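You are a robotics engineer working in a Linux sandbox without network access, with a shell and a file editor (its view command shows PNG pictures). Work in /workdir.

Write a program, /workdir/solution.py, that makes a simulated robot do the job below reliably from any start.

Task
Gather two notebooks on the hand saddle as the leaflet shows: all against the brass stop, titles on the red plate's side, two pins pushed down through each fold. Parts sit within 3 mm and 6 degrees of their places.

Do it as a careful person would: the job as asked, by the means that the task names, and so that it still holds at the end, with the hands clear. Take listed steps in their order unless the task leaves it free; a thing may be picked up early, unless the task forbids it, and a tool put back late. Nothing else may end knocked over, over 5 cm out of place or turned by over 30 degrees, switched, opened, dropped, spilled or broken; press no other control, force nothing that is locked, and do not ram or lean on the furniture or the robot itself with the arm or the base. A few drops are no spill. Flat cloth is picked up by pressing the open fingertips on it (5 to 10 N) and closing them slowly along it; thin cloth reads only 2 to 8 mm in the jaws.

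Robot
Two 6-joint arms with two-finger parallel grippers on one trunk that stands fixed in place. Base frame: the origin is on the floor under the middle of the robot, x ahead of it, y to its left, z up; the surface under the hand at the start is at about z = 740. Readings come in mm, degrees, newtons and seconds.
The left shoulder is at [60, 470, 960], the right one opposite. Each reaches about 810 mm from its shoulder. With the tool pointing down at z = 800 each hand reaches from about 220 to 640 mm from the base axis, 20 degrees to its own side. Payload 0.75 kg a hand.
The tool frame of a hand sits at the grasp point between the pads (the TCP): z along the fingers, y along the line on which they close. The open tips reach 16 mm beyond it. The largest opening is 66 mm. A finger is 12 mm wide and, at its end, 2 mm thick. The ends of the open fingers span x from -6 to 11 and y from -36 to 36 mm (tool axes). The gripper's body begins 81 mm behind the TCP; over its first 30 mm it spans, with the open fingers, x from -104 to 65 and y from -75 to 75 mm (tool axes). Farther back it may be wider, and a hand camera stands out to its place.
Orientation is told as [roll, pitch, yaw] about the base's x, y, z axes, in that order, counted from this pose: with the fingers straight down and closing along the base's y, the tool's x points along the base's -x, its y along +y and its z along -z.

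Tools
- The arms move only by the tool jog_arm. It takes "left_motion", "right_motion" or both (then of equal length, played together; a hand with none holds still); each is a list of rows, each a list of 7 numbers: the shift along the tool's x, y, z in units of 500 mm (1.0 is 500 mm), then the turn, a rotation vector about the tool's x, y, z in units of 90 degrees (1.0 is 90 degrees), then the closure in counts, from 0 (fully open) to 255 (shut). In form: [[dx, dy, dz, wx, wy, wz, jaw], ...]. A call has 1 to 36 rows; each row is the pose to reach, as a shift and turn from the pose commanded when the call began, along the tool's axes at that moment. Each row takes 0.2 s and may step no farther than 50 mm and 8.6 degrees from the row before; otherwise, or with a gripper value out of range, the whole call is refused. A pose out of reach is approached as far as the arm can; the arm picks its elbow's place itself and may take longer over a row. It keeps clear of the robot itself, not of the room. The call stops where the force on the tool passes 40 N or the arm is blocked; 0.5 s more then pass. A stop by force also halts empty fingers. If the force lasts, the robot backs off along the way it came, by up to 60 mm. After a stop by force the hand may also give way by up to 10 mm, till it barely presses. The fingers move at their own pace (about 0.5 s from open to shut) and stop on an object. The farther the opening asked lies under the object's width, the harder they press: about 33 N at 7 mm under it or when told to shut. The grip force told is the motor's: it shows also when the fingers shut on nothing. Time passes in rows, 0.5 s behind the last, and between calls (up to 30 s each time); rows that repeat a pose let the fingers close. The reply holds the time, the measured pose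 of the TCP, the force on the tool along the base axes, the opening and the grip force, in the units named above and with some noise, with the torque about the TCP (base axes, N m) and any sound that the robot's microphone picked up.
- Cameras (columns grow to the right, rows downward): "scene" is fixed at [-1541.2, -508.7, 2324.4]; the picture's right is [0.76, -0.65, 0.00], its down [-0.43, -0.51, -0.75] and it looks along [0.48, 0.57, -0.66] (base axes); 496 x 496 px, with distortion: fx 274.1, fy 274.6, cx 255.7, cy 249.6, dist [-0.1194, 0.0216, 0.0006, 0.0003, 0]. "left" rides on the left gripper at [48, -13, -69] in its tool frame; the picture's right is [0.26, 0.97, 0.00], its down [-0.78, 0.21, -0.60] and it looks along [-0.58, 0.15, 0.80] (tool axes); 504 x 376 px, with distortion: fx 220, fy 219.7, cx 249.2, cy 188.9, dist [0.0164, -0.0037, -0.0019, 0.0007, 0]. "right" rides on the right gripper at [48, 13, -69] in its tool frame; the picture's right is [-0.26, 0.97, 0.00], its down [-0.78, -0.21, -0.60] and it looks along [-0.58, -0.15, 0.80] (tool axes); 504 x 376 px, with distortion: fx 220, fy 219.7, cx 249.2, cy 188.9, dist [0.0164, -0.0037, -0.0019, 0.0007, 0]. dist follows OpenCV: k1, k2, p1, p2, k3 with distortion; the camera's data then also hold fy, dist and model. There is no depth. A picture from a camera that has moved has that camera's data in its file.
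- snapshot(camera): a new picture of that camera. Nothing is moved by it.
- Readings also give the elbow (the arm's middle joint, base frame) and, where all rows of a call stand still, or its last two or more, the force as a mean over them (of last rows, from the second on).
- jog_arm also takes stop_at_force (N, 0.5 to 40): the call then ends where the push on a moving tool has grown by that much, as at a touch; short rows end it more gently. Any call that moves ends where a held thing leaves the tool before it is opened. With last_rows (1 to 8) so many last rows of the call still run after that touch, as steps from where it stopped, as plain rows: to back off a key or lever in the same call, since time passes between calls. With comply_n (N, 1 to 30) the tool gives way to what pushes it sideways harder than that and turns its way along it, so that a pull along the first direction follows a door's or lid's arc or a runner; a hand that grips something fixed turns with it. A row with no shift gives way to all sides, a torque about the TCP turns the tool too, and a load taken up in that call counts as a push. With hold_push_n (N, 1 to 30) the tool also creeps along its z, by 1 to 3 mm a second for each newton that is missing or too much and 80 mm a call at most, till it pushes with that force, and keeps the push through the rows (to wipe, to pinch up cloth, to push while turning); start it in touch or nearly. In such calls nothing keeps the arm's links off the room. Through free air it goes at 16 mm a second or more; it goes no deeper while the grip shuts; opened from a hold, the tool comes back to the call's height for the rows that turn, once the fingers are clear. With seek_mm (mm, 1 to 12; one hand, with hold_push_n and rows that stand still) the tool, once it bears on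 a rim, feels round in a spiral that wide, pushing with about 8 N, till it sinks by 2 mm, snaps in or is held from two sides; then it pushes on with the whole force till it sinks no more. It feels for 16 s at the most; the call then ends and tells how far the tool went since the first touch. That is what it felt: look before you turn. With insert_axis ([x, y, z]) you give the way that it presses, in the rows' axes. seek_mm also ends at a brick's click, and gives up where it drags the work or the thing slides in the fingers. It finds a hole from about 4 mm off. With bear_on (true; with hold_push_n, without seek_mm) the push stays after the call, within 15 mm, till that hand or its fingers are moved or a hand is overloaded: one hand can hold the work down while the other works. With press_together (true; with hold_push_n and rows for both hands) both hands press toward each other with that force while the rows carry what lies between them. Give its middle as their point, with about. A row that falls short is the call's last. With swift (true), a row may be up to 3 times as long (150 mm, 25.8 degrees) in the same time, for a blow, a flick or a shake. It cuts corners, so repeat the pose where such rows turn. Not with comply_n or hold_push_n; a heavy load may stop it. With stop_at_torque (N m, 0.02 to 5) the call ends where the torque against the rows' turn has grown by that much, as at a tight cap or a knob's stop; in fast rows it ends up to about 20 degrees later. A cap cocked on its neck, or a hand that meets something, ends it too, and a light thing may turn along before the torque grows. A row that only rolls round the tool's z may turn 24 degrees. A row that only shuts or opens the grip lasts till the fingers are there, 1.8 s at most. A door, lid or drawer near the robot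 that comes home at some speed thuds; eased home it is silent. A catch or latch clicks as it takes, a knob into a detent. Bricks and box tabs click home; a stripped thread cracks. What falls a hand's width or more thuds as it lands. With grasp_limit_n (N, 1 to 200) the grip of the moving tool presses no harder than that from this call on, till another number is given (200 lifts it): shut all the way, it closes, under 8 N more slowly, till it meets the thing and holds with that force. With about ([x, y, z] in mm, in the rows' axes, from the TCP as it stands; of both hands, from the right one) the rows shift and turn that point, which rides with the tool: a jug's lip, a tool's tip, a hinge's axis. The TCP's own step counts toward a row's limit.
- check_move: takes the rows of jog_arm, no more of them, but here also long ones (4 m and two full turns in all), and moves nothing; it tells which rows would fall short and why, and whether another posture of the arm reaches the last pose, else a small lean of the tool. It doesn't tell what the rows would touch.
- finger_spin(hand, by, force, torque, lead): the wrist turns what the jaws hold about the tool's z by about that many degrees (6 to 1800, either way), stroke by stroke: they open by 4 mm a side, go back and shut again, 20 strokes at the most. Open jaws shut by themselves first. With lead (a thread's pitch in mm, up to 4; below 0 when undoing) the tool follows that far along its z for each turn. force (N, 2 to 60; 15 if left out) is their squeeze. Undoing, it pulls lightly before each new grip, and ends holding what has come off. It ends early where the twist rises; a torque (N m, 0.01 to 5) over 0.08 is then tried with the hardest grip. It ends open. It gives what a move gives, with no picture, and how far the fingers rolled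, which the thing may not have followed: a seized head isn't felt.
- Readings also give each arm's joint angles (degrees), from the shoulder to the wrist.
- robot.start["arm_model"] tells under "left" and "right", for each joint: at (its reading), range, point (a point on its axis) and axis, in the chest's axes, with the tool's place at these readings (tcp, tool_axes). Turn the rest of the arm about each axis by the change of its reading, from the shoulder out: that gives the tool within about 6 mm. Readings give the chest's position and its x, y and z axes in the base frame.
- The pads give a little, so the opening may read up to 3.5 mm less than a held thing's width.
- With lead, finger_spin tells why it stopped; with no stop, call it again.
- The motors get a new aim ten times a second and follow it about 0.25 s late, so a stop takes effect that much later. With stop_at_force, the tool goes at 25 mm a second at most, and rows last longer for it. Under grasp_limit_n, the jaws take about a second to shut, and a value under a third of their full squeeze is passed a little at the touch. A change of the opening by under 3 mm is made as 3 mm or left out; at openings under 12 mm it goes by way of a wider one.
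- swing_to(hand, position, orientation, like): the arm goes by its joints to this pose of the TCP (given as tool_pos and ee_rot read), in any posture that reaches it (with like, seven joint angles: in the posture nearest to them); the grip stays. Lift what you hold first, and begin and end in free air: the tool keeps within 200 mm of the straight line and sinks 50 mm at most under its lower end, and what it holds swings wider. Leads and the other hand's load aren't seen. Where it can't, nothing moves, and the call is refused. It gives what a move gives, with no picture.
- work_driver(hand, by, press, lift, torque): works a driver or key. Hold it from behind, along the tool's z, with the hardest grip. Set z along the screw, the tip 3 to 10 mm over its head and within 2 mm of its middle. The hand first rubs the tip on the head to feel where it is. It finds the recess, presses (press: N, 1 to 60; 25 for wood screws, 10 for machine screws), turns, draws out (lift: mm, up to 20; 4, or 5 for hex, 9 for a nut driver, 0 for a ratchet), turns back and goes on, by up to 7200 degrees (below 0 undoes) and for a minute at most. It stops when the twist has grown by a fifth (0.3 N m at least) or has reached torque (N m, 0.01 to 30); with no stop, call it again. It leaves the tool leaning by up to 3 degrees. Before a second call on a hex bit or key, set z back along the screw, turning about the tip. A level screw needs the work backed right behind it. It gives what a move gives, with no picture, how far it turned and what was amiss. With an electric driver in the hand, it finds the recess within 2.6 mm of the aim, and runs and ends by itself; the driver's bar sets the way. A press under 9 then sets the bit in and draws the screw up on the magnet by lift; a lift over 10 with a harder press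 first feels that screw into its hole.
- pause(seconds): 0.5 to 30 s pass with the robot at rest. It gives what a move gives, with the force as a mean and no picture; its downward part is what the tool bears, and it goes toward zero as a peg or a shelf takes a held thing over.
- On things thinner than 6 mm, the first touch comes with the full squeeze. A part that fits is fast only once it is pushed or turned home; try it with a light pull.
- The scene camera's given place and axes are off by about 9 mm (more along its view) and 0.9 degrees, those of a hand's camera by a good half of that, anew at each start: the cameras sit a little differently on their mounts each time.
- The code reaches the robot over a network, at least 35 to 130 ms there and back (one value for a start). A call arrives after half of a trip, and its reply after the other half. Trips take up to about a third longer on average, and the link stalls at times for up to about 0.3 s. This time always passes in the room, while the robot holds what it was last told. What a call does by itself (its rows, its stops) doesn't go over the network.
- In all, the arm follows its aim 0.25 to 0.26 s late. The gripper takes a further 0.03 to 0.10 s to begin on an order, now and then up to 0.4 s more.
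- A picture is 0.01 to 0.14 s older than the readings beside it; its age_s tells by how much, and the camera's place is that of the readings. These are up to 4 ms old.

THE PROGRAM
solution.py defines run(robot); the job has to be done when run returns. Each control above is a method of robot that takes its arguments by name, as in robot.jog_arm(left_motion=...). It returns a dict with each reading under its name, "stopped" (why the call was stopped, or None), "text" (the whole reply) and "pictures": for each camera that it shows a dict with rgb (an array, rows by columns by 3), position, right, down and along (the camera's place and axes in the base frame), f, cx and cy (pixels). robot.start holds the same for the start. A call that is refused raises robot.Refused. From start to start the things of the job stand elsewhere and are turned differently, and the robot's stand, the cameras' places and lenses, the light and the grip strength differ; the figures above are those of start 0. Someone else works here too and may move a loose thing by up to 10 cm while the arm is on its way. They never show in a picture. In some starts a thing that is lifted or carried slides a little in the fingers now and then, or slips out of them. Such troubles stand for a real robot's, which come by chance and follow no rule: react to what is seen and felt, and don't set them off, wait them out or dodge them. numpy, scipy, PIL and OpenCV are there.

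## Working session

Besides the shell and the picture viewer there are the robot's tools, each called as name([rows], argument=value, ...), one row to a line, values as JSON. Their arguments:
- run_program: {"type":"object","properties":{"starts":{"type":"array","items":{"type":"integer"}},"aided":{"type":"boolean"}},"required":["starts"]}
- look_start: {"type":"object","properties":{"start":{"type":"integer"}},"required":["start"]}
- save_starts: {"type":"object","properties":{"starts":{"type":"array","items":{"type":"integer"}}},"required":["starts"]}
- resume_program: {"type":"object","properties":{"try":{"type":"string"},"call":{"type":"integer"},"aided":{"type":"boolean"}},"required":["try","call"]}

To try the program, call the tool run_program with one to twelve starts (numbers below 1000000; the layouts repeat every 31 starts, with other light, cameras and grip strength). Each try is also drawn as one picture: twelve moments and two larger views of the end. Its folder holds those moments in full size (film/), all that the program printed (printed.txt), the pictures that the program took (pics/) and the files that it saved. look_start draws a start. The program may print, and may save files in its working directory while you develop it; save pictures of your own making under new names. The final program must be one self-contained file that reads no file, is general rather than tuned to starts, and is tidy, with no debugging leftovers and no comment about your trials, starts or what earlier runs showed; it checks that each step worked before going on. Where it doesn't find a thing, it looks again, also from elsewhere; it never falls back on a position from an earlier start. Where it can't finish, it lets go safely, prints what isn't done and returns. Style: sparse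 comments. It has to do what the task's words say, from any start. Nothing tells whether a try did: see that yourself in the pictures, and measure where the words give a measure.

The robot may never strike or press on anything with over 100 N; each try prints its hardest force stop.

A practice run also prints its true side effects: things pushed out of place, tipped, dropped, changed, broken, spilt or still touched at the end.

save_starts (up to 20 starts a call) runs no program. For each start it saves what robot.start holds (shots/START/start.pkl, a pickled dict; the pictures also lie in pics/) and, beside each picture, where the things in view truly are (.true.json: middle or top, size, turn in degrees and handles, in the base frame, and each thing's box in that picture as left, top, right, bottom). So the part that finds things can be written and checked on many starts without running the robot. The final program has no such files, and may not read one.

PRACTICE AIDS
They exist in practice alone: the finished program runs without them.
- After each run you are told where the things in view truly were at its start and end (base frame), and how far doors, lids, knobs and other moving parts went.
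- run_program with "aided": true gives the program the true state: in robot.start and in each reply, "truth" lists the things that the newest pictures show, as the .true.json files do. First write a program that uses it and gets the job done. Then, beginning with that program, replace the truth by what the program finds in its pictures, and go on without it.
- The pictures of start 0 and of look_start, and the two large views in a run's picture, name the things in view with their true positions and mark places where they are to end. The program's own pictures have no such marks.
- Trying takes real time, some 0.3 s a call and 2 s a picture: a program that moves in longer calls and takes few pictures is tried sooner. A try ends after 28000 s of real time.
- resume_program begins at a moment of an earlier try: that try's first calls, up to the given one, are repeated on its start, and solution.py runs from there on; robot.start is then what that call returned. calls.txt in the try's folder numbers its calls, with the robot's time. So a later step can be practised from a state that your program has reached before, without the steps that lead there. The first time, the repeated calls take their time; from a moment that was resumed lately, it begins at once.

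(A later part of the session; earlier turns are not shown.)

```bash
cd /workdir; cat src/a_geom.py
```

```text
"""Gathers two notebooks on the hand saddle and pins them through their folds.

Lengths are in mm and angles in degrees. The hand cameras fit edge models of the
things; one filter keeps their poses together with the errors of both arms.
"""
from collections import namedtuple

import cv2
import numpy as np
from scipy.ndimage import gaussian_filter1d
from scipy.optimize import least_squares
from scipy.spatial import ConvexHull
from scipy.spatial.transform import Rotation

HANDS = ("left", "right")
SIDE = {"left": 1, "right": -1}
TABLE_Z, BOARD_Z = 740.0, 752.0
UPPER_ARM, FOREARM, HAND_LENGTH = np.array([59.55, 0, 300]), 300.0, 199.75
TIP = np.array([3.2, 0, 16])
OPEN = 66.0
REACH = 598.0
JOINT_LOW, JOINT_HIGH = np.array([-175, -104, 2, -175, 0, -175]), np.array([175, 70, 178, 175, 126, 175])

FOLD_LENGTH, FOLD_HEIGHT, FOLD_HOLE = 140.0, 86.0, 35.0
RIDGE_Z, STOP_HALF = 122.4, 4.0
PIN_LENGTH, PIN_HEAD, SHAFT_RADIUS, BLOCK_Z = 60.0, 16.0, 1.2, 774.0
SLOPE = np.tan(np.radians(20))


# ---------------------------------------------------------------- geometry

def pose(rot=np.eye(3), pos=(0, 0, 0)):
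    m = np.eye(4)
    m[:3, :3], m[:3, 3] = rot, pos
    return m


def shift(x=0.0, y=0.0, z=0.0):
    return pose(pos=(x, y, z))


def turn(axis, angle):
    c, s = np.cos(np.radians(angle)), np.sin(np.radians(angle))
    i, j = (axis + 1) % 3, (axis + 2) % 3
    m = np.eye(4)
    m[i, i], m[i, j], m[j, i], m[j, j] = c, -s, s, c
    return m


def twist(v):
    return pose(Rotation.from_rotvec(v[:3], degrees=True).as_matrix(), v[3:])


def untwist(m):
    return np.r_[Rotation.from_matrix(m[:3, :3]).as_rotvec(degrees=True), m[:3, 3]]


def inv(m):
    return pose(m[:3, :3].T, -m[:3, :3].T @ m[:3, 3])


def apply(m, points):
    return np.asarray(points, float) @ m[:3, :3].T + m[:3, 3]


def blend(a, b, t):
    step = untwist(inv(a) @ b)
    return a @ twist(step * t)


def unit(v):
    return v / np.maximum(np.linalg.norm(v, axis=-1, keepdims=True), 1e-9)


def heading(m):
    return np.degrees(np.arctan2(m[1, 0], m[0, 0]))


def standing(x, y, yaw, z=BOARD_Z):
    return shift(x, y, z) @ turn(2, yaw)


def grid(*axes):
    return np.stack(np.meshgrid(*axes, indexing="ij"), -1).reshape(-1, len(axes)).astype(float)


DOWN = turn(1, 180)


def pointing(pos, yaw, lean=0.0):
    """Tool pose, fingers down; a positive lean takes the wrist to the camera's side."""
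    return shift(*pos) @ turn(2, yaw) @ DOWN @ turn(1, -lean)


def shoulder(hand):
    return np.array([60.0, 470.0 * SIDE[hand], 960.0])


def links(hand, q):
    s = -SIDE[hand]
    upper = shift(*shoulder(hand)) @ turn(2, s * q[0]) @ turn(1, q[1])
    elbow = upper @ shift(*UPPER_ARM) @ turn(1, q[2])
    wrist = elbow @ shift(z=FOREARM) @ turn(2, s * q[3]) @ turn(1, q[4])
    return upper, elbow, wrist, wrist @ turn(2, s * q[5]) @ shift(z=HAND_LENGTH)


def forward(hand, q):
    return links(hand, q)[3]


def wrist_offset(hand, m):
    return m[..., :3, 3] - HAND_LENGTH * m[..., :3, 2] - shoulder(hand)


def stretch(hand, m):
    return np.linalg.norm(wrist_offset(hand, m), axis=-1)


def joints(hand, m):
    """Joint angles, elbow up, for one tool pose or a stack of them."""
    s, w = -SIDE[hand], wrist_offset(hand, m)
    upper, crank = np.linalg.norm(UPPER_ARM), np.arctan2(UPPER_ARM[0], UPPER_ARM[2])
    bend = np.arccos(np.clip(((w * w).sum(-1) - upper ** 2 - FOREARM ** 2) / (2 * upper * FOREARM), -1, 1))
    lift = (np.arctan2(np.hypot(w[..., 0], w[..., 1]), w[..., 2])
            - np.arctan2(FOREARM * np.sin(bend), upper + FOREARM * np.cos(bend)))
    pan = np.arctan2(w[..., 1], w[..., 0])
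    r = np.swapaxes(Rotation.from_euler("ZY", np.stack([pan, lift + bend], -1)).as_matrix(), -1, -2) @ m[..., :3, :3]
    return np.degrees(np.stack([s * pan, lift - crank, bend + crank, s * np.arctan2(r[..., 1, 2], r[..., 0, 2]),
                                np.arccos(np.clip(r[..., 2, 2], -1, 1)), s * np.arctan2(r[..., 2, 1], -r[..., 2, 0])], -1))


def within_reach(hand, m, limit=REACH + 2):
    """The pose, leant about its TCP toward the shoulder as far as is needed to reach it."""
    for _ in range(8):
        excess = stretch(hand, m) - limit
        if excess < 0.05:
            break
        axis = np.cross(m[:3, 2], unit(wrist_offset(hand, m)))
        angle = min(excess / HAND_LENGTH / max(np.linalg.norm(axis), 0.2), 0.3)
        m = pose(Rotation.from_rotvec(unit(axis) * angle).as_matrix() @ m[:3, :3], m[:3, 3])
    return m


def gravity_load(hand, q):
    """Rough weight torque (N m) on each joint."""
    upper, elbow, wrist, tool = links(hand, q)
    masses = [(8.0, upper[:3, 3] / 2 + elbow[:3, 3] / 2), (7.4, elbow[:3, 3] * 0.45 + wrist[:3, 3] * 0.55),
              (7.4, tool[:3, 3] - 120 * tool[:3, 2])]
    load = np.zeros(6)
    for k, (j, link) in enumerate(((1, upper), (2, elbow), (4, wrist))):
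        arm = sum(weight * (at - link[:3, 3]) for weight, at in masses[k:])
        load[j] = (arm[0] * link[1, 1] - arm[1] * link[0, 1]) / 1000
    return load


def read_pose(reply, hand):
    rot = Rotation.from_euler("xyz", reply[hand + "_ee_rot"], degrees=True).as_matrix()
    return pose(rot, reply[hand + "_tool_pos"]) @ DOWN


def camera_pose(picture):
    u, _, vt = np.linalg.svd(np.array([picture["right"], picture["down"], picture["along"]], float).T)
    return pose(u @ vt, picture["position"])


def climb(score, mean, spread, rounds=8, count=600):
    """Cross-entropy search for the arguments with the highest score."""
    rng = np.random.default_rng(0)
    mean, spread = np.array(mean, float), np.array(spread, float)
    best, top, floor = mean, -np.inf, spread * 0.03
    for _ in range(rounds):
        tries = mean + rng.normal(size=(count, len(mean))) * spread
        tries[0] = best
        scores = score(tries)
        order = np.argsort(-scores)
        best, top = tries[order[0]], scores[order[0]]
        elite = tries[order[:max(8, count // 30)]]
        mean, spread = elite[:len(elite) // 2].mean(0), 0.8 * elite.std(0) + 0.15 * spread + floor
    return best, top


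# ---------------------------------------------------------------- shapes

class Shape:
    """Edges with the normals of their two faces, the triangles that hide things, and convex hulls."""

    def __init__(self, *prisms):
        self.edges, self.face_a, self.face_b, self.crease, self.triangles = (
            np.concatenate(part) for part in zip(*prisms))
        self.hulls = [hull(part[0].reshape(-1, 3)) for part in prisms]


def hull(points):
    """Rows of normal and offset, so that the largest product with a point is about its distance."""
    normals = np.unique(np.r_[ConvexHull(points).equations[:, :3], np.eye(3), -np.eye(3)].round(5), axis=0)
    return np.c_[normals, -(points @ normals.T).max(0)]


def prism(profile, x0, x1, place=np.eye(4), creases=(True, True), caps=True):
    a = np.array(profile, float)
    b, n = np.roll(a, -1, 0), len(a)
    normal = unit(np.c_[np.zeros(n), (b - a)[:, 1], -(b - a)[:, 0]]) @ place[:3, :3].T
    along = np.tile(place[:3, 0], (n, 1))
    a0, a1, b0, b1 = (apply(place, np.c_[np.full(n, x), p]) for p in (a, b) for x in (x0, x1))
    edges = np.concatenate([np.stack(pair, 1) for pair in ((a0, a1), (a0, b0), (a1, b1))])
    triangles = [np.stack((a0, a1, b1), 1), np.stack((a0, b1, b0), 1)]
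    if caps:
        triangles += [np.array([(p[0], p[i], p[i + 1]) for i in range(1, n - 1)]) for p in (a0, a1)]
    return (edges, np.r_[normal, normal, normal], np.r_[np.roll(normal, 1, 0), -along, along],
            np.repeat(creases, (n, 2 * n)), np.concatenate(triangles))


def mirrored(half):
    return list(half) + [(-y, z) for y, z in half[::-1] if y]


def fold_shape(foot, card):
    outline = mirrored([(foot - card * 0.94, 0), (foot, card * 0.34), (1.41, 85.0), (0.83, 85.75), (0, FOLD_HEIGHT)])
    return Shape(prism(outline + [(0, 84.4)], -FOLD_LENGTH / 2, FOLD_LENGTH / 2, creases=(False, False), caps=False))


def ring(radius, count=16):
    angles = np.arange(count) * 2 * np.pi / count
    return np.c_[np.cos(angles), np.sin(angles)] * radius


SHAPES = {
    "board": Shape(prism(mirrored([(160, -12), (160, 0)]), -420, 420)),
    "saddle": Shape(prism(mirrored([(54.6, 0), (54.6, 12.6)]), -164.4, 164.4),
                    prism(mirrored([(40.7, 12.6), (1.3, RIDGE_Z)]), -154.8, 154.8),
                    prism(mirrored([(52.5, 12.6), (7.1, 144)]), -3.7, 3.7)),
    "section": fold_shape(32.4, 1.2),
    "cover": fold_shape(32.0, 0.9),
    "pin": Shape(prism(ring(6.4), -PIN_HEAD + 0.15, -0.15, turn(1, -90), creases=(False, False))),
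}
TABLE = np.array([(0, 0, 1, -TABLE_Z)])
LEAFLET = hull(grid((-230, 230), (235, 420), (-12, 280)))
PIN_BLOCK = hull(grid((-12, 12), (-12, 12), (-PIN_LENGTH, -38)))


def hidden(eye, points, triangles):
    rays, a = points - eye, triangles[:, 0]
    e1, e2, s = triangles[:, 1] - a, triangles[:, 2] - a, eye - a
    det = -rays @ np.cross(e1, e2).T
    det[np.abs(det) < 1e-9] = 1e-9
    q = np.cross(s, e1)
    u, v, t = rays @ np.cross(e2, s).T / det, rays @ q.T / det, (e2 * q).sum(1) / det
    ahead = (1 - t) * np.linalg.norm(rays, axis=1)[:, None] > 1.0
    return ((u >= 0) & (v >= 0) & (u + v <= 1) & (t > 0) & ahead).any(1)


def finger_hulls(opening):
    """Convex pieces of both fingers, in the tool's frame."""
    blade = [(-1.7, 0, 16), (8.1, 0, 16), (8.1, 2.5, 16), (-1.7, 2.5, 16),
             (-24, 5.8, -45), (20.5, 5.8, -45), (20.5, 28.5, -45), (-24, 28.5, -45)]
    root = [(-19, 4.5, -30), (17.5, 4.5, -30), (17.5, 22, -30), (10, 38, -42), (0, 45, -52),
            (-30, 6, -70), (22, 6, -70), (20, 52, -70), (-30, 52, -70)]
    return [(np.array(piece, float) + (0, opening / 2 - 0.2, 0)) * (1, s, 1) for s in (1, -1) for piece in (blade, root)]


BODY_BOXES = [grid(*spans) for spans in (((-32, 32), (-75, 75), (-111, -72)), ((-104, 65), (-32, 32), (-125, -81)),
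                                         ((34, 66), (-32, 32), (-81, -58)), ((-42, 42), (-42, 42), (-235, -125)))]


def finger_outline(opening):
    """Points on the outline of both fingertips, their tangents and a point inside the finger."""
    y = opening / 2 - 0.2
    lines = [((-1.7, y, 16), (-14.65, y + 3.5, -19), 12), ((-1.7, y, 16), (8.1, y, 16), 5),
             ((8.1, y + 2.33, 16), (13.1, y + 13.1, -9), 12)]
    rows = []
    for s in (1, -1):
        for a, b, count in lines:
            a, b = np.multiply(a, (1, s, 1)), np.multiply(b, (1, s, 1))
            rows += [(a + t * (b - a), unit(b - a), (3, s * (y + 2), 2)) for t in np.linspace(0.15, 0.85, count)]
    return [np.array(column, float) for column in zip(*rows)]
```

```bash
cd /workdir; cat src/b_vision.py
```

```text
# ---------------------------------------------------------------- pictures

GATED = {"red": 0.1, "white": 0.45, "yellow": 0.45, "blue": 0.45, "teal": 0.55, "purple": 0.45}
Marks = namedtuple("Marks", "owner points tangents share shaft colour")


def ramp(value, low, high):
    return np.clip((value - low) / (high - low), 0, 1)


class View:
    """An undistorted picture of a hand camera with the readings that belong to it."""

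    def __init__(self, hand, picture, readings, openings):
        self.hand, self.readings, self.openings = hand, readings, openings
        self.f, self.centre = picture["f"], np.array([picture["cx"], picture["cy"]])
        rgb = np.asarray(picture["rgb"], np.float32)
        self.size = np.array(rgb.shape[1::-1])
        lens = np.array([[self.f, 0, picture["cx"]], [0, picture.get("fy", self.f), picture["cy"]], [0, 0, 1]])
        ideal = lens.copy()
        ideal[1, 1] = self.f
        maps = cv2.initUndistortRectifyMap(lens, np.array(picture.get("dist", np.zeros(5)), float), None, ideal,
                                           rgb.shape[1::-1], cv2.CV_32FC1)
        self.image = np.clip(cv2.remap(rgb, *maps, cv2.INTER_CUBIC, borderMode=cv2.BORDER_REPLICATE), 0, 255)
        self.clear = np.zeros(rgb.shape[:2], np.uint8)
        self.clear[(maps[0] > 3) & (maps[0] < self.size[0] - 4) & (maps[1] > 3) & (maps[1] < self.size[1] - 4)] = 1
        self.clear[[0, -1]] = self.clear[:, [0, -1]] = 0
        soft = cv2.GaussianBlur(self.image, (0, 0), 1.0) + 8
        self.tone = 100 * np.log(np.dstack([soft[..., 0] / soft[..., 1], soft[..., 2] / soft[..., 1], soft.max(2)]))
        self.camera, self.wood, self.maps = None, None, {}

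    def project(self, points, camera=None):
        camera = self.camera if camera is None else camera
        p = (points - camera[:3, 3]) @ camera[:3, :3]
        depth = p[..., 2:]
        return np.where(depth > 5, self.f * p[..., :2] / np.maximum(depth, 5) + self.centre, -1e4)

    def at(self, image, pixels):
        p = np.clip(pixels + 0.5, 0, self.size - 1).astype(int)
        return image[p[..., 1], p[..., 0]]

    def blank(self, pieces, margin):
        """Marks as hidden what convex pieces, given in the camera's frame, cover."""
        mask = np.zeros_like(self.clear)
        for p in (piece for piece in pieces if piece[:, 2].max() > 20):
            pixels = self.f * p[:, :2] / np.maximum(p[:, 2:], 4) + self.centre
            cv2.fillConvexPoly(mask, cv2.convexHull(np.round(pixels).astype(np.int32)), 1)
        self.clear[cv2.dilate(mask, cv2.getStructuringElement(cv2.MORPH_ELLIPSE, (margin, margin))) > 0] = 0

    def mask_fingers(self, mount):
        self.blank([apply(inv(mount), piece) for piece in finger_hulls(self.openings[self.hand])], 9)

    def colour(self, name):
        """How well each pixel suits a colour (0 to 1), judged against the board's wood."""
        if name not in self.maps:
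            self.maps[name] = self.rate(name).astype(np.float32)
        return self.maps[name]

    def rate(self, name):
        if name == "edge":
            soft = cv2.GaussianBlur(self.image, (0, 0), 1.0)
            slope = np.sqrt(sum(cv2.Sobel(soft, cv2.CV_32F, *d) ** 2 for d in ((1, 0), (0, 1))).sum(2)) / 8
            return cv2.GaussianBlur(ramp(slope, 3, 14), (0, 0), 1.0)
        red, blue, light = np.moveaxis(self.tone - self.wood, -1, 0)
        return {
            "white": lambda: ramp(blue, 7, 13) * ramp(-blue, -33, -27) * ramp(red, -22, -16) * ramp(-red, -4, 0)
            * ramp(light, -55, -35),
            "yellow": lambda: ramp(-blue, 12, 22) * ramp(red, -16, -9) * ramp(light, -70, -45),
            "blue": lambda: ramp(blue, 21, 29) * ramp(-red, 14, 21) * ramp(red, -55, -43) * ramp(light, -70, -45),
            "teal": lambda: ramp(blue, 6, 13) * ramp(-red, 8, 26) * (1 - self.colour("blue") * ramp(light, -35, -20)),
            "purple": lambda: ramp(red, 3, 16) * ramp(blue, 2, 12) * (1 - self.colour("red")),
            "red": lambda: ramp(red, 30, 55) * ramp(red - blue, 25, 45),
            "label": lambda: ramp(blue, 5, 11) * ramp(red, -24, -17) * ramp(-red, -7, -1),
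            "plate": lambda: ramp(red, 6, 14) * ramp(blue, -2, 5),
            "brass": lambda: ramp(-blue, 8, 22) * ramp(red, -2, 5),
            "steel": lambda: ramp(-light, 8, 20) * ramp(light, -85, -65) * ramp(red, -22, -15) * ramp(-red, -14, -7)
            * ramp(blue, -16, -8) * ramp(-blue, -28, -20),
        }[name]()

    def profile(self, image, pixels, normals, offsets, width=3.0):
        along = np.c_[normals[:, 1], -normals[:, 0]]
        rows = pixels[:, None] + offsets[None, :, None] * normals[:, None]
        strips = [(rows + k * along[:, None]).astype(np.float32) for k in np.linspace(-width, width, 5)]
        return np.mean([cv2.remap(image, s[..., 0], s[..., 1], cv2.INTER_CUBIC, borderMode=cv2.BORDER_REPLICATE)
                        for s in strips], 0)

    def contrast(self, pixels, normals, reach, marks=None):
        """Edge strength along each normal, and how well the colours on both sides suit the mark."""
        offsets = np.arange(-np.ceil(reach) - 6, np.ceil(reach) + 6.1, 0.5)
        slope = 2 * gaussian_filter1d(self.profile(self.image, pixels, normals, offsets), 1.2, 1, 1, mode="nearest")
        g = np.linalg.norm(slope, axis=2)
        gate = np.ones_like(g)
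        if marks is None:
            return offsets, g, gate
        for k in np.flatnonzero(marks.shaft):
            half = int(np.clip(round(2 * SHAFT_RADIUS * self.f / np.linalg.norm(marks.points[k] - self.camera[:3, 3])), 3, 8))
            g[k] = 1.5 * np.sqrt(np.maximum(-(np.roll(slope[k], half, 0) * np.roll(slope[k], -half, 0)).sum(1), 0))
        for colour, floor in GATED.items():
            rows = (marks.colour == colour) & ~marks.shaft
            if rows.any():
                shown = self.profile(self.colour(colour), pixels[rows], normals[rows], offsets)
                gate[rows] = floor + (1 - floor) * ramp(np.abs(np.roll(shown, 5, 1) - np.roll(shown, -5, 1)), 0.1, 0.6)
        return offsets, g, gate

    def find_edges(self, pixels, normals, reach, marks=None):
        """Offset (px) along each normal to the likeliest edge, and a weight for it."""
        reach = np.broadcast_to(reach, len(pixels))[:, None]
        offsets, g, gate = self.contrast(pixels, normals, reach.max(), marks)
        mid, near = g[:, 1:-1], offsets[1:-1]
        peaks = (mid > g[:, :-2]) & (mid >= g[:, 2:]) & (mid > 3) & (np.abs(near) <= reach + 0.5)
        merit = peaks * np.minimum(mid, 25) * gate[:, 1:-1] * np.exp(-0.5 * (near / (0.6 * reach)) ** 2)
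        i, k = merit.argmax(1) + 1, np.arange(len(pixels))
        a, b, c = g[k, i - 1], g[k, i], g[k, i + 1]
        found = merit.max(1) > 0
        offset = offsets[i] + 0.25 * (a - c) / np.minimum(a - 2 * b + c, -1e-6)
        return np.where(found, offset, 0), found * np.minimum(b / 12, 1) * gate[k, i]

    def normals(self, points, tangents, camera=None):
        step = unit(self.project(points + 0.3 * tangents, camera) - self.project(points, camera))
        return np.c_[-step[:, 1], step[:, 0]]


def fit_mount(views, given):
    """The camera's pose in the tool's frame, from the outline of the open fingers."""
    view = View.__new__(View)
    view.__dict__.update(views[0].__dict__, image=np.max([v.image for v in views], 0))
    points, tangents, inner = finger_outline(OPEN)
    normals = view.normals(points, tangents, given)
    normals *= np.sign(((view.project(points, given) - view.project(inner, given)) * normals).sum(1))[:, None]
    light = cv2.GaussianBlur(np.clip(view.image.max(2), 50, 110), (0, 0), 1.5)

    def score(tries):
        pixels = view.project(points - tries[:, None], given)
        return (view.at(light, pixels + 3 * normals) - view.at(light, pixels - 3 * normals)).mean(1)

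    def mount(x):
        return pose(twist(x)[:3, :3] @ given[:3, :3], given[:3, 3] + x[3:])

    x = np.r_[0, 0, 0, climb(score, np.zeros(3), np.full(3, 9.0), 8, 3000)[0]]
    prior = np.array([6, 6, 6, 1e-3, 1e-3, 1e-3])
    for reach in (5, 3, 2, 2):
        pixels = view.project(points, mount(x))
        offset, weight = view.find_edges(pixels, normals, reach)
        jac = np.array([((view.project(points, mount(x + d * 0.01)) - pixels) * normals).sum(1) * 100
                        for d in np.eye(6)]).T
        step = np.zeros(6)
        for _ in range(5):
            w = 4 * weight / (1 + ((offset - jac @ step) / (0.2 * reach)) ** 2)
            step = np.linalg.solve(jac.T @ (jac * w[:, None]) + np.diag(prior), jac.T @ (w * offset) - prior * x)
        x += step
    return mount(x), np.mean((weight > 0) & (np.abs(offset) < 1))


# ---------------------------------------------------------------- the scene

class Thing:
    def __init__(self, kind, colour, local, parent, index):
        self.kind, self.colour, self.local, self.parent, self.index = kind, colour, local, parent, index
        self.shape = SHAPES[kind]
        self.tracked, self.facing = kind != "pin", 0.0
        self.support, self.samples, self.shaft_seen = 0.0, 0, 0

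    def __repr__(self):
        return f"{self.colour} {self.kind}"


class Scene:
    """Kalman filter over the errors of both arms and the poses of all things."""

    # joint zeros, sag under load, the shoulder's place, the tool's place, and a rest that changes with the posture
    ARM_SPREAD = np.r_[1.5, 1, 1, 2.5, 1.5, 2.5, 0.15, 0.3, 0.4, 0.3, 0.3, 0.3, 3, 3, 3, 0.3, 0.3, 0.3, 0.8, 0.8, 0.8,
                       0.15, 0.15, 0.15, 0.7, 0.7, 0.7]
    RESTING = np.array([0.1, 0.1, 20, 30, 30, 0.2])

    def __init__(self):
        n = len(self.ARM_SPREAD)
        self.errors = {hand: np.zeros(n) for hand in HANDS}
        self.index = {hand: np.arange(n) + k * n for k, hand in enumerate(HANDS)}
        self.cov = np.diag(np.tile(self.ARM_SPREAD, 2) ** 2)
        self.readings, self.openings, self.seen_at, self.mounts, self.wood = {}, {}, {}, {}, {}
        self.things = []

    def add(self, kind, colour, local, spread):
        thing = Thing(kind, colour, local, None, len(self.cov) + np.arange(6))
        self.cov = np.pad(self.cov, (0, 6))
        self.things.append(thing)
        self.put(thing, local, spread)
        return thing

    def put(self, thing, local, spread, parent=None):
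        thing.local, thing.parent = local, parent
        self.cov[thing.index] = self.cov[:, thing.index] = 0
        self.loosen(thing, spread)

    def turn_round(self, thing):
        flip = np.array([-1, -1, 1, -1, -1, 1])
        thing.local, thing.facing = thing.local @ turn(2, 180), -thing.facing
        self.cov[thing.index] *= flip[:, None]
        self.cov[:, thing.index] *= flip

    def loosen(self, thing, spread):
        self.cov[thing.index, thing.index] += np.square(spread)

    def tool(self, hand, q=None, errors=None):
        q = self.readings[hand] if q is None else q
        e = self.errors[hand] if errors is None else errors
        true = q + e[:6]
        true[[1, 2, 4]] += e[6:9] * gravity_load(hand, q)[[1, 2, 4]]
        base = shift(*shoulder(hand))
        return base @ twist(e[9:15]) @ inv(base) @ forward(hand, true) @ twist(e[15:21] + e[21:27])

    def tool_jacobian(self, hand):
        back, e = inv(self.tool(hand)), self.errors[hand]
        return np.array([untwist(back @ self.tool(hand, errors=e + d * 0.01)) * 100 for d in np.eye(len(e))]).T

    def joints_for(self, hand, goal):
        """The readings at which the tool truly has this pose."""
        aim = goal
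        for _ in range(4):
            aim = aim @ inv(self.tool(hand, joints(hand, aim))) @ goal
        return joints(hand, aim)

    def frame(self, of):
        if of is None:
            return np.eye(4)
        return self.tool(of) if of in HANDS else self.frame(of.parent) @ of.local

    def aim(self, view):
        self.readings.update(view.readings)
        view.camera = self.tool(view.hand) @ self.mounts[view.hand]

    def nudge(self, x):
        for hand in HANDS:
            self.errors[hand] = self.errors[hand] + x[self.index[hand]]
        for thing in self.things:
            thing.local = thing.local @ twist(x[thing.index])

    def triangles(self, without=()):
        return np.concatenate([apply(self.frame(t), t.shape.triangles) for t in self.things if t not in without])

    def mask_hand(self, view, hand):
        """Blanks what the other hand covers in a view."""
        self.aim(view)
        tool = self.tool(hand)
        view.blank([apply(inv(view.camera) @ tool, piece) for piece in finger_hulls(self.openings[hand]) + BODY_BOXES], 5)

    def solids(self, without=()):
        """Poses and convex hulls of all that the hands must keep clear of."""
        things = [t for t in self.things if t not in without]
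        return ([(self.frame(t), h) for t in things for h in t.shape.hulls]
                + [(self.frame(t), PIN_BLOCK) for t in things if t.kind == "pin" and t.parent is None]
                + [(self.frame(self.things[0]), LEAFLET), (np.eye(4), TABLE)])

    def visible(self, view, points, without=()):
        ok = view.at(view.clear, view.project(points)) > 0
        ok[ok] = ~hidden(view.camera[:3, 3], points[ok], self.triangles(without))
        return ok

    def outline(self, view, things):
        """Evenly spaced visible marks on the things' edges and along the pins' shafts."""
        parts = [np.zeros((0, 9))]
        for number, thing in enumerate(things):
            shape, frame, pin = thing.shape, self.frame(thing), thing.kind == "pin"
            sight = apply(inv(frame), view.camera[:3, 3]) - shape.edges.mean(1)
            a, b = (sight * shape.face_a).sum(1) > 0, (sight * shape.face_b).sum(1) > 0
            edges = [(edge, False) for edge in shape.edges[(a != b) | (a & b & shape.crease)]]
            if pin:
                standing_in_block = thing.parent is None and frame[2, 2] > 0.9
                edges.append(([(0, 0, -PIN_HEAD - 1), (0, 0, -34 if standing_in_block else 3 - PIN_LENGTH)], True))
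            for edge, shaft in edges:
                start, end = apply(frame, edge)
                length = np.linalg.norm(end - start)
                if length < (1 if pin else 5):
                    continue
                line = np.linspace(start, end, int(length / 4) + 3)
                pixels = view.project(line)
                inside = ((pixels > -20) & (pixels < view.size + 20)).all(1)
                if inside.sum() < 2:
                    continue
                run = np.r_[0, np.cumsum(np.linalg.norm(np.diff(pixels[inside], axis=0), axis=1))]
                count = max(int((run[-1] - 4) / (4 if pin else 7)), int(pin))
                if count < 1:
                    continue
                spots = 2 + (np.arange(count) + 0.5) * (run[-1] - 4) / count
                points = np.array([np.interp(spots, run, c) for c in line[inside].T]).T
                parts.append(np.c_[points, np.tile(np.r_[(end - start) / length, number, 1 / (1 + count / 12), shaft], (count, 1))])
        rows = np.concatenate(parts)
        rows = rows[self.visible(view, rows[:, :3])]
        owner = rows[:, 6].astype(int)
        return Marks(owner, rows[:, :3], rows[:, 3:6], rows[:, 7], rows[:, 8] > 0, np.array([t.colour for t in things])[owner])

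    def jacobian(self, view, things, owner, points, normals, arms):
        """Change of each point's picture along its normal with every unknown."""
        p = apply(inv(view.camera), points)
        slope = np.c_[normals, -(normals * p[:, :2]).sum(1) / p[:, 2]] * view.f / p[:, 2:] @ view.camera[:3, :3].T
        jac = np.zeros((len(points), len(self.cov)))

        def add(of, rows, sign):
            m = self.frame(of)
            block = sign * np.c_[np.radians(np.cross(points[rows] - m[:3, 3], slope[rows])) @ m[:3, :3],
                                 slope[rows] @ m[:3, :3]]
            if of in HANDS:
                jac[np.ix_(rows, self.index[of])] += block @ arms[of]
            else:
                jac[np.ix_(rows, of.index)] += block

        add(view.hand, np.arange(len(points)), -1)
        for number, of in enumerate(things):
            while of is not None:
                add(of, np.flatnonzero(owner == number), 1)
                of = None if of in HANDS else of.parent
        return jac, p[:, 2]

    def coarse_step(self, view, pixels, normals, jac, marks):
        """Draws from the present uncertainty till the model lies on strong edges."""
        values, vectors = np.linalg.eigh(self.cov)
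        root = vectors * np.sqrt(np.maximum(values, 0))
        u, s, vt = np.linalg.svd(jac @ root, full_matrices=False)
        k = int(np.clip((s > 0.4 * np.sqrt(len(pixels))).sum(), 1, 14))
        offsets, g, gate = view.contrast(pixels, normals, 30, marks)
        g = gaussian_filter1d(np.minimum(g, 12) * gate, 2.2, 1) * marks.share[:, None]
        rows = np.arange(len(pixels))

        def score(tries):
            columns = np.round(2 * (tries @ (u[:, :k] * s[:k]).T - offsets[0])).astype(int)
            return g[rows, np.clip(columns, 0, len(offsets) - 1)].sum(1) - 4 * (tries ** 2).sum(1)

        return root @ vt[:k].T @ climb(score, np.zeros(k), np.ones(k), 10, 1500)[0]

    def observe(self, view, focus=None):
        """Corrects the unknowns from a picture: first by the things at rest, then by the one in focus."""
        self.mask_hand(view, HANDS[view.hand == "left"])
        self.judge_light(view)
        for hand in HANDS:
            self.forget_posture(hand)
        self.fit(view, [t for t in self.things if t.tracked and t is not focus])
        if focus:
            self.fit(view, [focus])

    def fit(self, view, things):
        arms = {hand: self.tool_jacobian(hand) for hand in HANDS}
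        x, cov = np.zeros(len(self.cov)), self.cov
        for thing in things:
            thing.support, thing.samples = 0.0, 0
        for limit in (None, 7, 4, 2.5, 2):
            self.aim(view)
            marks = self.outline(view, things)
            if len(marks.points) < 6:
                break
            pixels, normals = view.project(marks.points), view.normals(marks.points, marks.tangents)
            jac, depth = self.jacobian(view, things, marks.owner, marks.points, normals, arms)
            doubt = np.sqrt(((jac @ self.cov) * jac).sum(1))
            if limit is None:
                if np.percentile(doubt, 90) > 1.8:
                    x = self.coarse_step(view, pixels, normals, jac, marks)
                    self.nudge(x)
                continue
            reach = np.clip(3 * doubt, 2, limit)
            offset, weight = view.find_edges(pixels, normals, reach, marks)
            noise = 0.3 ** 2 + (0.2 * view.f / depth) ** 2
            wanted, new = offset + jac @ x, x
            for k in range(6):
                miss = wanted - jac @ new
                w = weight * marks.share / noise / (1 + miss ** 2 / np.maximum(noise * 1.5, (reach / (2 + k)) ** 2)) ** 2
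                gain = np.eye(len(x)) + self.cov @ (jac.T @ (jac * w[:, None]))
                new = np.linalg.solve(gain, self.cov @ (jac.T @ (w * wanted)))
            cov = np.linalg.solve(gain, self.cov)
            self.nudge(new - x)
            x = new
            good = (weight > 0.2) & (np.abs(wanted - jac @ x) < 0.4 + 1.2 * np.sqrt(noise))
            for number, thing in enumerate(things):
                own = marks.owner == number
                thing.samples, thing.support = own.sum(), good[own].sum() / max(own.sum(), 1)
                thing.shaft_seen = good[own & marks.shaft].sum()
        self.cov = (cov + cov.T) / 2
        self.aim(view)

    def forget_posture(self, hand):
        q, rest = self.readings[hand], self.index[hand][21:]
        keep = 0.97 * np.exp(-np.abs(q - self.seen_at.get(hand, q)).max() / 25)
        self.seen_at[hand] = q
        self.errors[hand][21:] *= keep
        self.cov[rest] *= keep
        self.cov[:, rest] *= keep
        self.cov[rest, rest] += (1 - keep ** 2) * self.ARM_SPREAD[21:] ** 2

    def judge_light(self, view):
        points = apply(self.frame(self.things[0]), grid(np.arange(-405, 406, 15), np.arange(-145, 146, 15), [0]))
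        tones = view.at(view.tone, view.project(points[self.visible(view, points)]))
        tones = tones[(tones[:, 0] > -4) & (tones[:, 0] < 24) & (tones[:, 1] > -36) & (tones[:, 1] < -4)]
        if len(tones) > 40:
            self.wood[view.hand] = np.r_[np.median(tones[:, :2], 0), np.percentile(tones[:, 2], 60)]
        view.wood, view.maps = self.wood.get(view.hand, np.array([10.0, -21, 528])), {}

    def colour_share(self, view, thing, points, colour):
        """Mean suitability of the visible ones among a thing's points, and their share."""
        points = apply(self.frame(thing), points)
        seen = points[self.visible(view, points)]
        return (view.at(view.colour(colour), view.project(seen)).mean() if len(seen) else 0.0), len(seen) / len(points)

    def judge_facing(self, view, thing):
        """Adds to the evidence that the title or the red plate lies on the thing's -y side."""
        if thing.kind == "saddle":
            points, normal, colour = grid(np.arange(-138, -55, 4), (-44, -48, -52), [12.7]), (0, 0, 1), "plate"
        else:
            points, normal, colour = leaf_points(np.arange(35, 57, 3), np.arange(18, 54, 5)), (0, -0.94, 0.34), "label"
            points = points[points[:, 1] < 0] - (0, 0.5, 0)
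        for sign, side in ((1, np.eye(4)), (-1, turn(2, 180))):
            sight = apply(inv(self.frame(thing) @ side), view.camera[:3, 3]) - points.mean(0)
            clarity = min(max(unit(sight) @ normal - 0.15, 0) * 600 / np.linalg.norm(sight), 1)
            shown, share = self.colour_share(view, thing, apply(side, points), colour)
            thing.facing += sign * clarity * share * np.clip((shown - 0.3) / 0.3, -0.7, 1)


# ---------------------------------------------------------------- finding things

def leaf_points(xs, depths):
    """Points on both outer faces of a fold, by their depth under the ridge."""
    g = grid(xs, (-1, 1), depths)
    return np.c_[g[:, 0], g[:, 1] * (1.1 + g[:, 2] * SLOPE), FOLD_HEIGHT - g[:, 2]]


def template(kind, colour):
    """Groups of points with the colour that they should show and their weight."""
    if kind == "saddle":
        g = grid((-145, -100, -55, 55, 100, 145), (-1, 1), (15, 60, 100))
        stop = grid([0], (-1, 1), (8, 35, 60, 85, 110))
        rim = np.r_[grid(np.linspace(-150, 150, 9), [0], [RIDGE_Z]), grid(np.linspace(-150, 150, 7), (-55, 55), [5]),
                    grid((-165, 165), (-35, 0, 35), [5])]
        return [(np.c_[g[:, 0], g[:, 1] * g[:, 2] * SLOPE, RIDGE_Z - g[:, 2]], "steel", 0.6),
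                (np.c_[stop[:, 0], stop[:, 1] * (2 + stop[:, 2] * SLOPE), 144 - stop[:, 2]], "brass", 0.8),
                (rim, "edge", 0.6)]
    if kind == "pin":
        head = np.array([(0, 0, -2), (0, 0, -8), (0, 0, -14), (4, 0, -8), (-4, 0, -8), (0, 4, -8), (0, -4, -8)], float)
        return [(head, "red", 1.6), (np.c_[ring(24, 6), np.full(6, -8)], "red", -0.6)]
    rim = np.r_[leaf_points((-70, 70), (15, 43, 70)), leaf_points((-50, -17, 17, 50), [FOLD_HEIGHT]),
                grid((-50, -17, 17, 50), [0], [FOLD_HEIGHT])]
    beyond = np.r_[leaf_points((-84, 84), (10, 45, 80)), grid((-50, 0, 50), [0], [FOLD_HEIGHT + 22])]
    return [(leaf_points((-64, -32, 0, 32, 64), (7, 43, 79)), colour, 1.3), (rim, "edge", 0.7), (beyond, colour, -0.5)]


def rests(tries, z):
    """Rotations and positions for rows of x, y, yaw and, if given, roll, pitch and rise."""
    full = np.pad(tries, ((0, 0), (0, 6 - tries.shape[1])))
    return Rotation.from_euler("ZYX", full[:, [2, 4, 3]], degrees=True).as_matrix(), np.c_[full[:, :2], z + full[:, 5]]


def match(views, groups, rots, places):
    total = 0
    for points, colour, weight in groups:
        world = (points @ rots.transpose(0, 2, 1) + places[:, None]).astype(np.float32)
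        seen, shown = 0, 0
        for view in views:
            pixels = view.project(world, view.camera.astype(np.float32))
            clear = view.at(view.clear, pixels)
            seen, shown = seen + clear.sum(1), shown + (clear * view.at(view.colour(colour), pixels)).sum(1)
        total = total + weight * shown / (seen + 0.25 * len(points))
    return total


def search(views, kind, colour, centre, extent, count=1, z=BOARD_Z, avoid=()):
    """The best poses of a thing within extent of centre, each with its score (about 1 to 2 when right)."""
    groups = template(kind, colour)
    step, apart = (5, 25) if kind == "pin" else (12, 55)
    spots = grid(*[np.arange(c - e, c + e + 1, step) for c, e in zip(centre, extent)])
    probe = {"pin": groups[:1], "saddle": groups[1:2]}.get(kind, [(grid([0], [0], (25, 50, 75)), colour, 1)])
    merit = match(views, probe, *rests(np.c_[spots, np.zeros(len(spots))], z))
    spots = spots[np.argsort(-merit)[:220 * count]]
    yaws = [0] if kind == "pin" else np.arange(0, 180, 12)
    tries = np.c_[np.repeat(spots, len(yaws), 0), np.tile(yaws, len(spots))]
    merit = match(views, groups, *rests(tries, z))
    for place in avoid:
        merit[np.linalg.norm(tries[:, :2] - place[:2], axis=1) < apart * 0.7] = -9
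    found = []
    for _ in range(count + 2):
        first = tries[merit.argmax()]
        merit[np.linalg.norm(tries[:, :2] - first[:2], axis=1) < apart] = -9
        best, top = climb(lambda t: match(views, groups, *rests(t, z)), first, (step * 0.6, step * 0.6, 6), 5, 200)
        if kind in ("section", "cover"):
            tilted, higher = climb(lambda t: match(views, groups, *rests(t, z)), np.r_[best, 0, 0, -2],
                                   (5, 5, 3, 7, 4, 3), 9, 300)
            best, top = (tilted, higher) if higher > top + 0.06 else (best, top)
        rots, places = rests(best[None], z)
        found.append((top, pose(rots[0], places[0])))
    kept = []
    for top, m in sorted(found, key=lambda item: -item[0]):
        if all(np.linalg.norm(m[:2, 3] - other[:2]) > apart * 0.7 for other in [k[:3, 3] for _, k in kept] + list(avoid)):
            kept.append((top, m))
    return kept[:count]


def board_border(view):
    """Rays through the pixels where wood meets the green table."""
    red, blue, light = np.moveaxis(view.tone, -1, 0)
    wood = (red > 0) & (red < 26) & (blue > -40) & (blue < -8) & (light > 450)
    table = (red < -9) & (red > -36) & (blue > -32) & (blue < -4) & (light > 370)
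    wood, table = (cv2.dilate(cv2.erode((m & (view.clear > 0)).astype(np.uint8), np.ones((5, 5))), np.ones((9, 9)))
                   for m in (wood, table))
    pixels = np.argwhere(wood & table & view.clear)[::12, ::-1]
    return unit(np.c_[pixels - view.centre, np.full(len(pixels), view.f)])


def find_board(scene, views):
    """The board's pose and a first guess of the joint zeros, with the share of the border that they explain."""
    borders = [board_border(view) for view in views]
    outward = np.array([(1, 0, 0), (0, 1, 0), (-1, 0, 0), (0, -1, 0)], float)
    half = np.array([420.0, 160, 420, 160])

    def misses(x):
        for k, hand in enumerate(HANDS):
            scene.errors[hand][:6] = x[3 + 6 * k:9 + 6 * k]
        back, parts = inv(standing(*x[:3])), []
        for view, rays in zip(views, borders):
            scene.aim(view)
            camera = back @ view.camera
            eye, rays = camera[:3, 3], rays @ camera[:3, :3].T
            ground = eye + rays * (eye[2] / np.maximum(-rays[:, 2:], 0.1))
            side = (ground @ outward.T - half).argmax(1)
            edge = outward * half[:, None] - np.outer(outward @ eye > half, (0, 0, BOARD_Z - TABLE_Z))
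            planes = unit(np.cross(edge - eye, np.cross(outward, (0, 0, 1))))
            parts.append(view.f * (rays * planes[side]).sum(1))
        return np.concatenate(parts)

    def cost(x, scale):
        m = misses(x) / scale
        return np.r_[m / np.sqrt(1 + m ** 2), 0.5 * x[3:] / np.tile(scene.ARM_SPREAD[:6], 2)]

    best = None
    for place in ((470, 20), (540, 90), (430, -50)):
        x = np.r_[place, -90, np.zeros(12)]
        for scale in (40, 15, 6, 3):
            fit = least_squares(cost, x, args=(scale,), x_scale=np.r_[8, 8, np.ones(13)], max_nfev=12)
            x = fit.x
        best = fit if best is None or fit.cost < best.cost else best
        if np.mean(np.abs(misses(best.x)) < 4) > 0.7:
            break
    return standing(*best.x[:3]), np.mean(np.abs(misses(best.x)) < 4)
```

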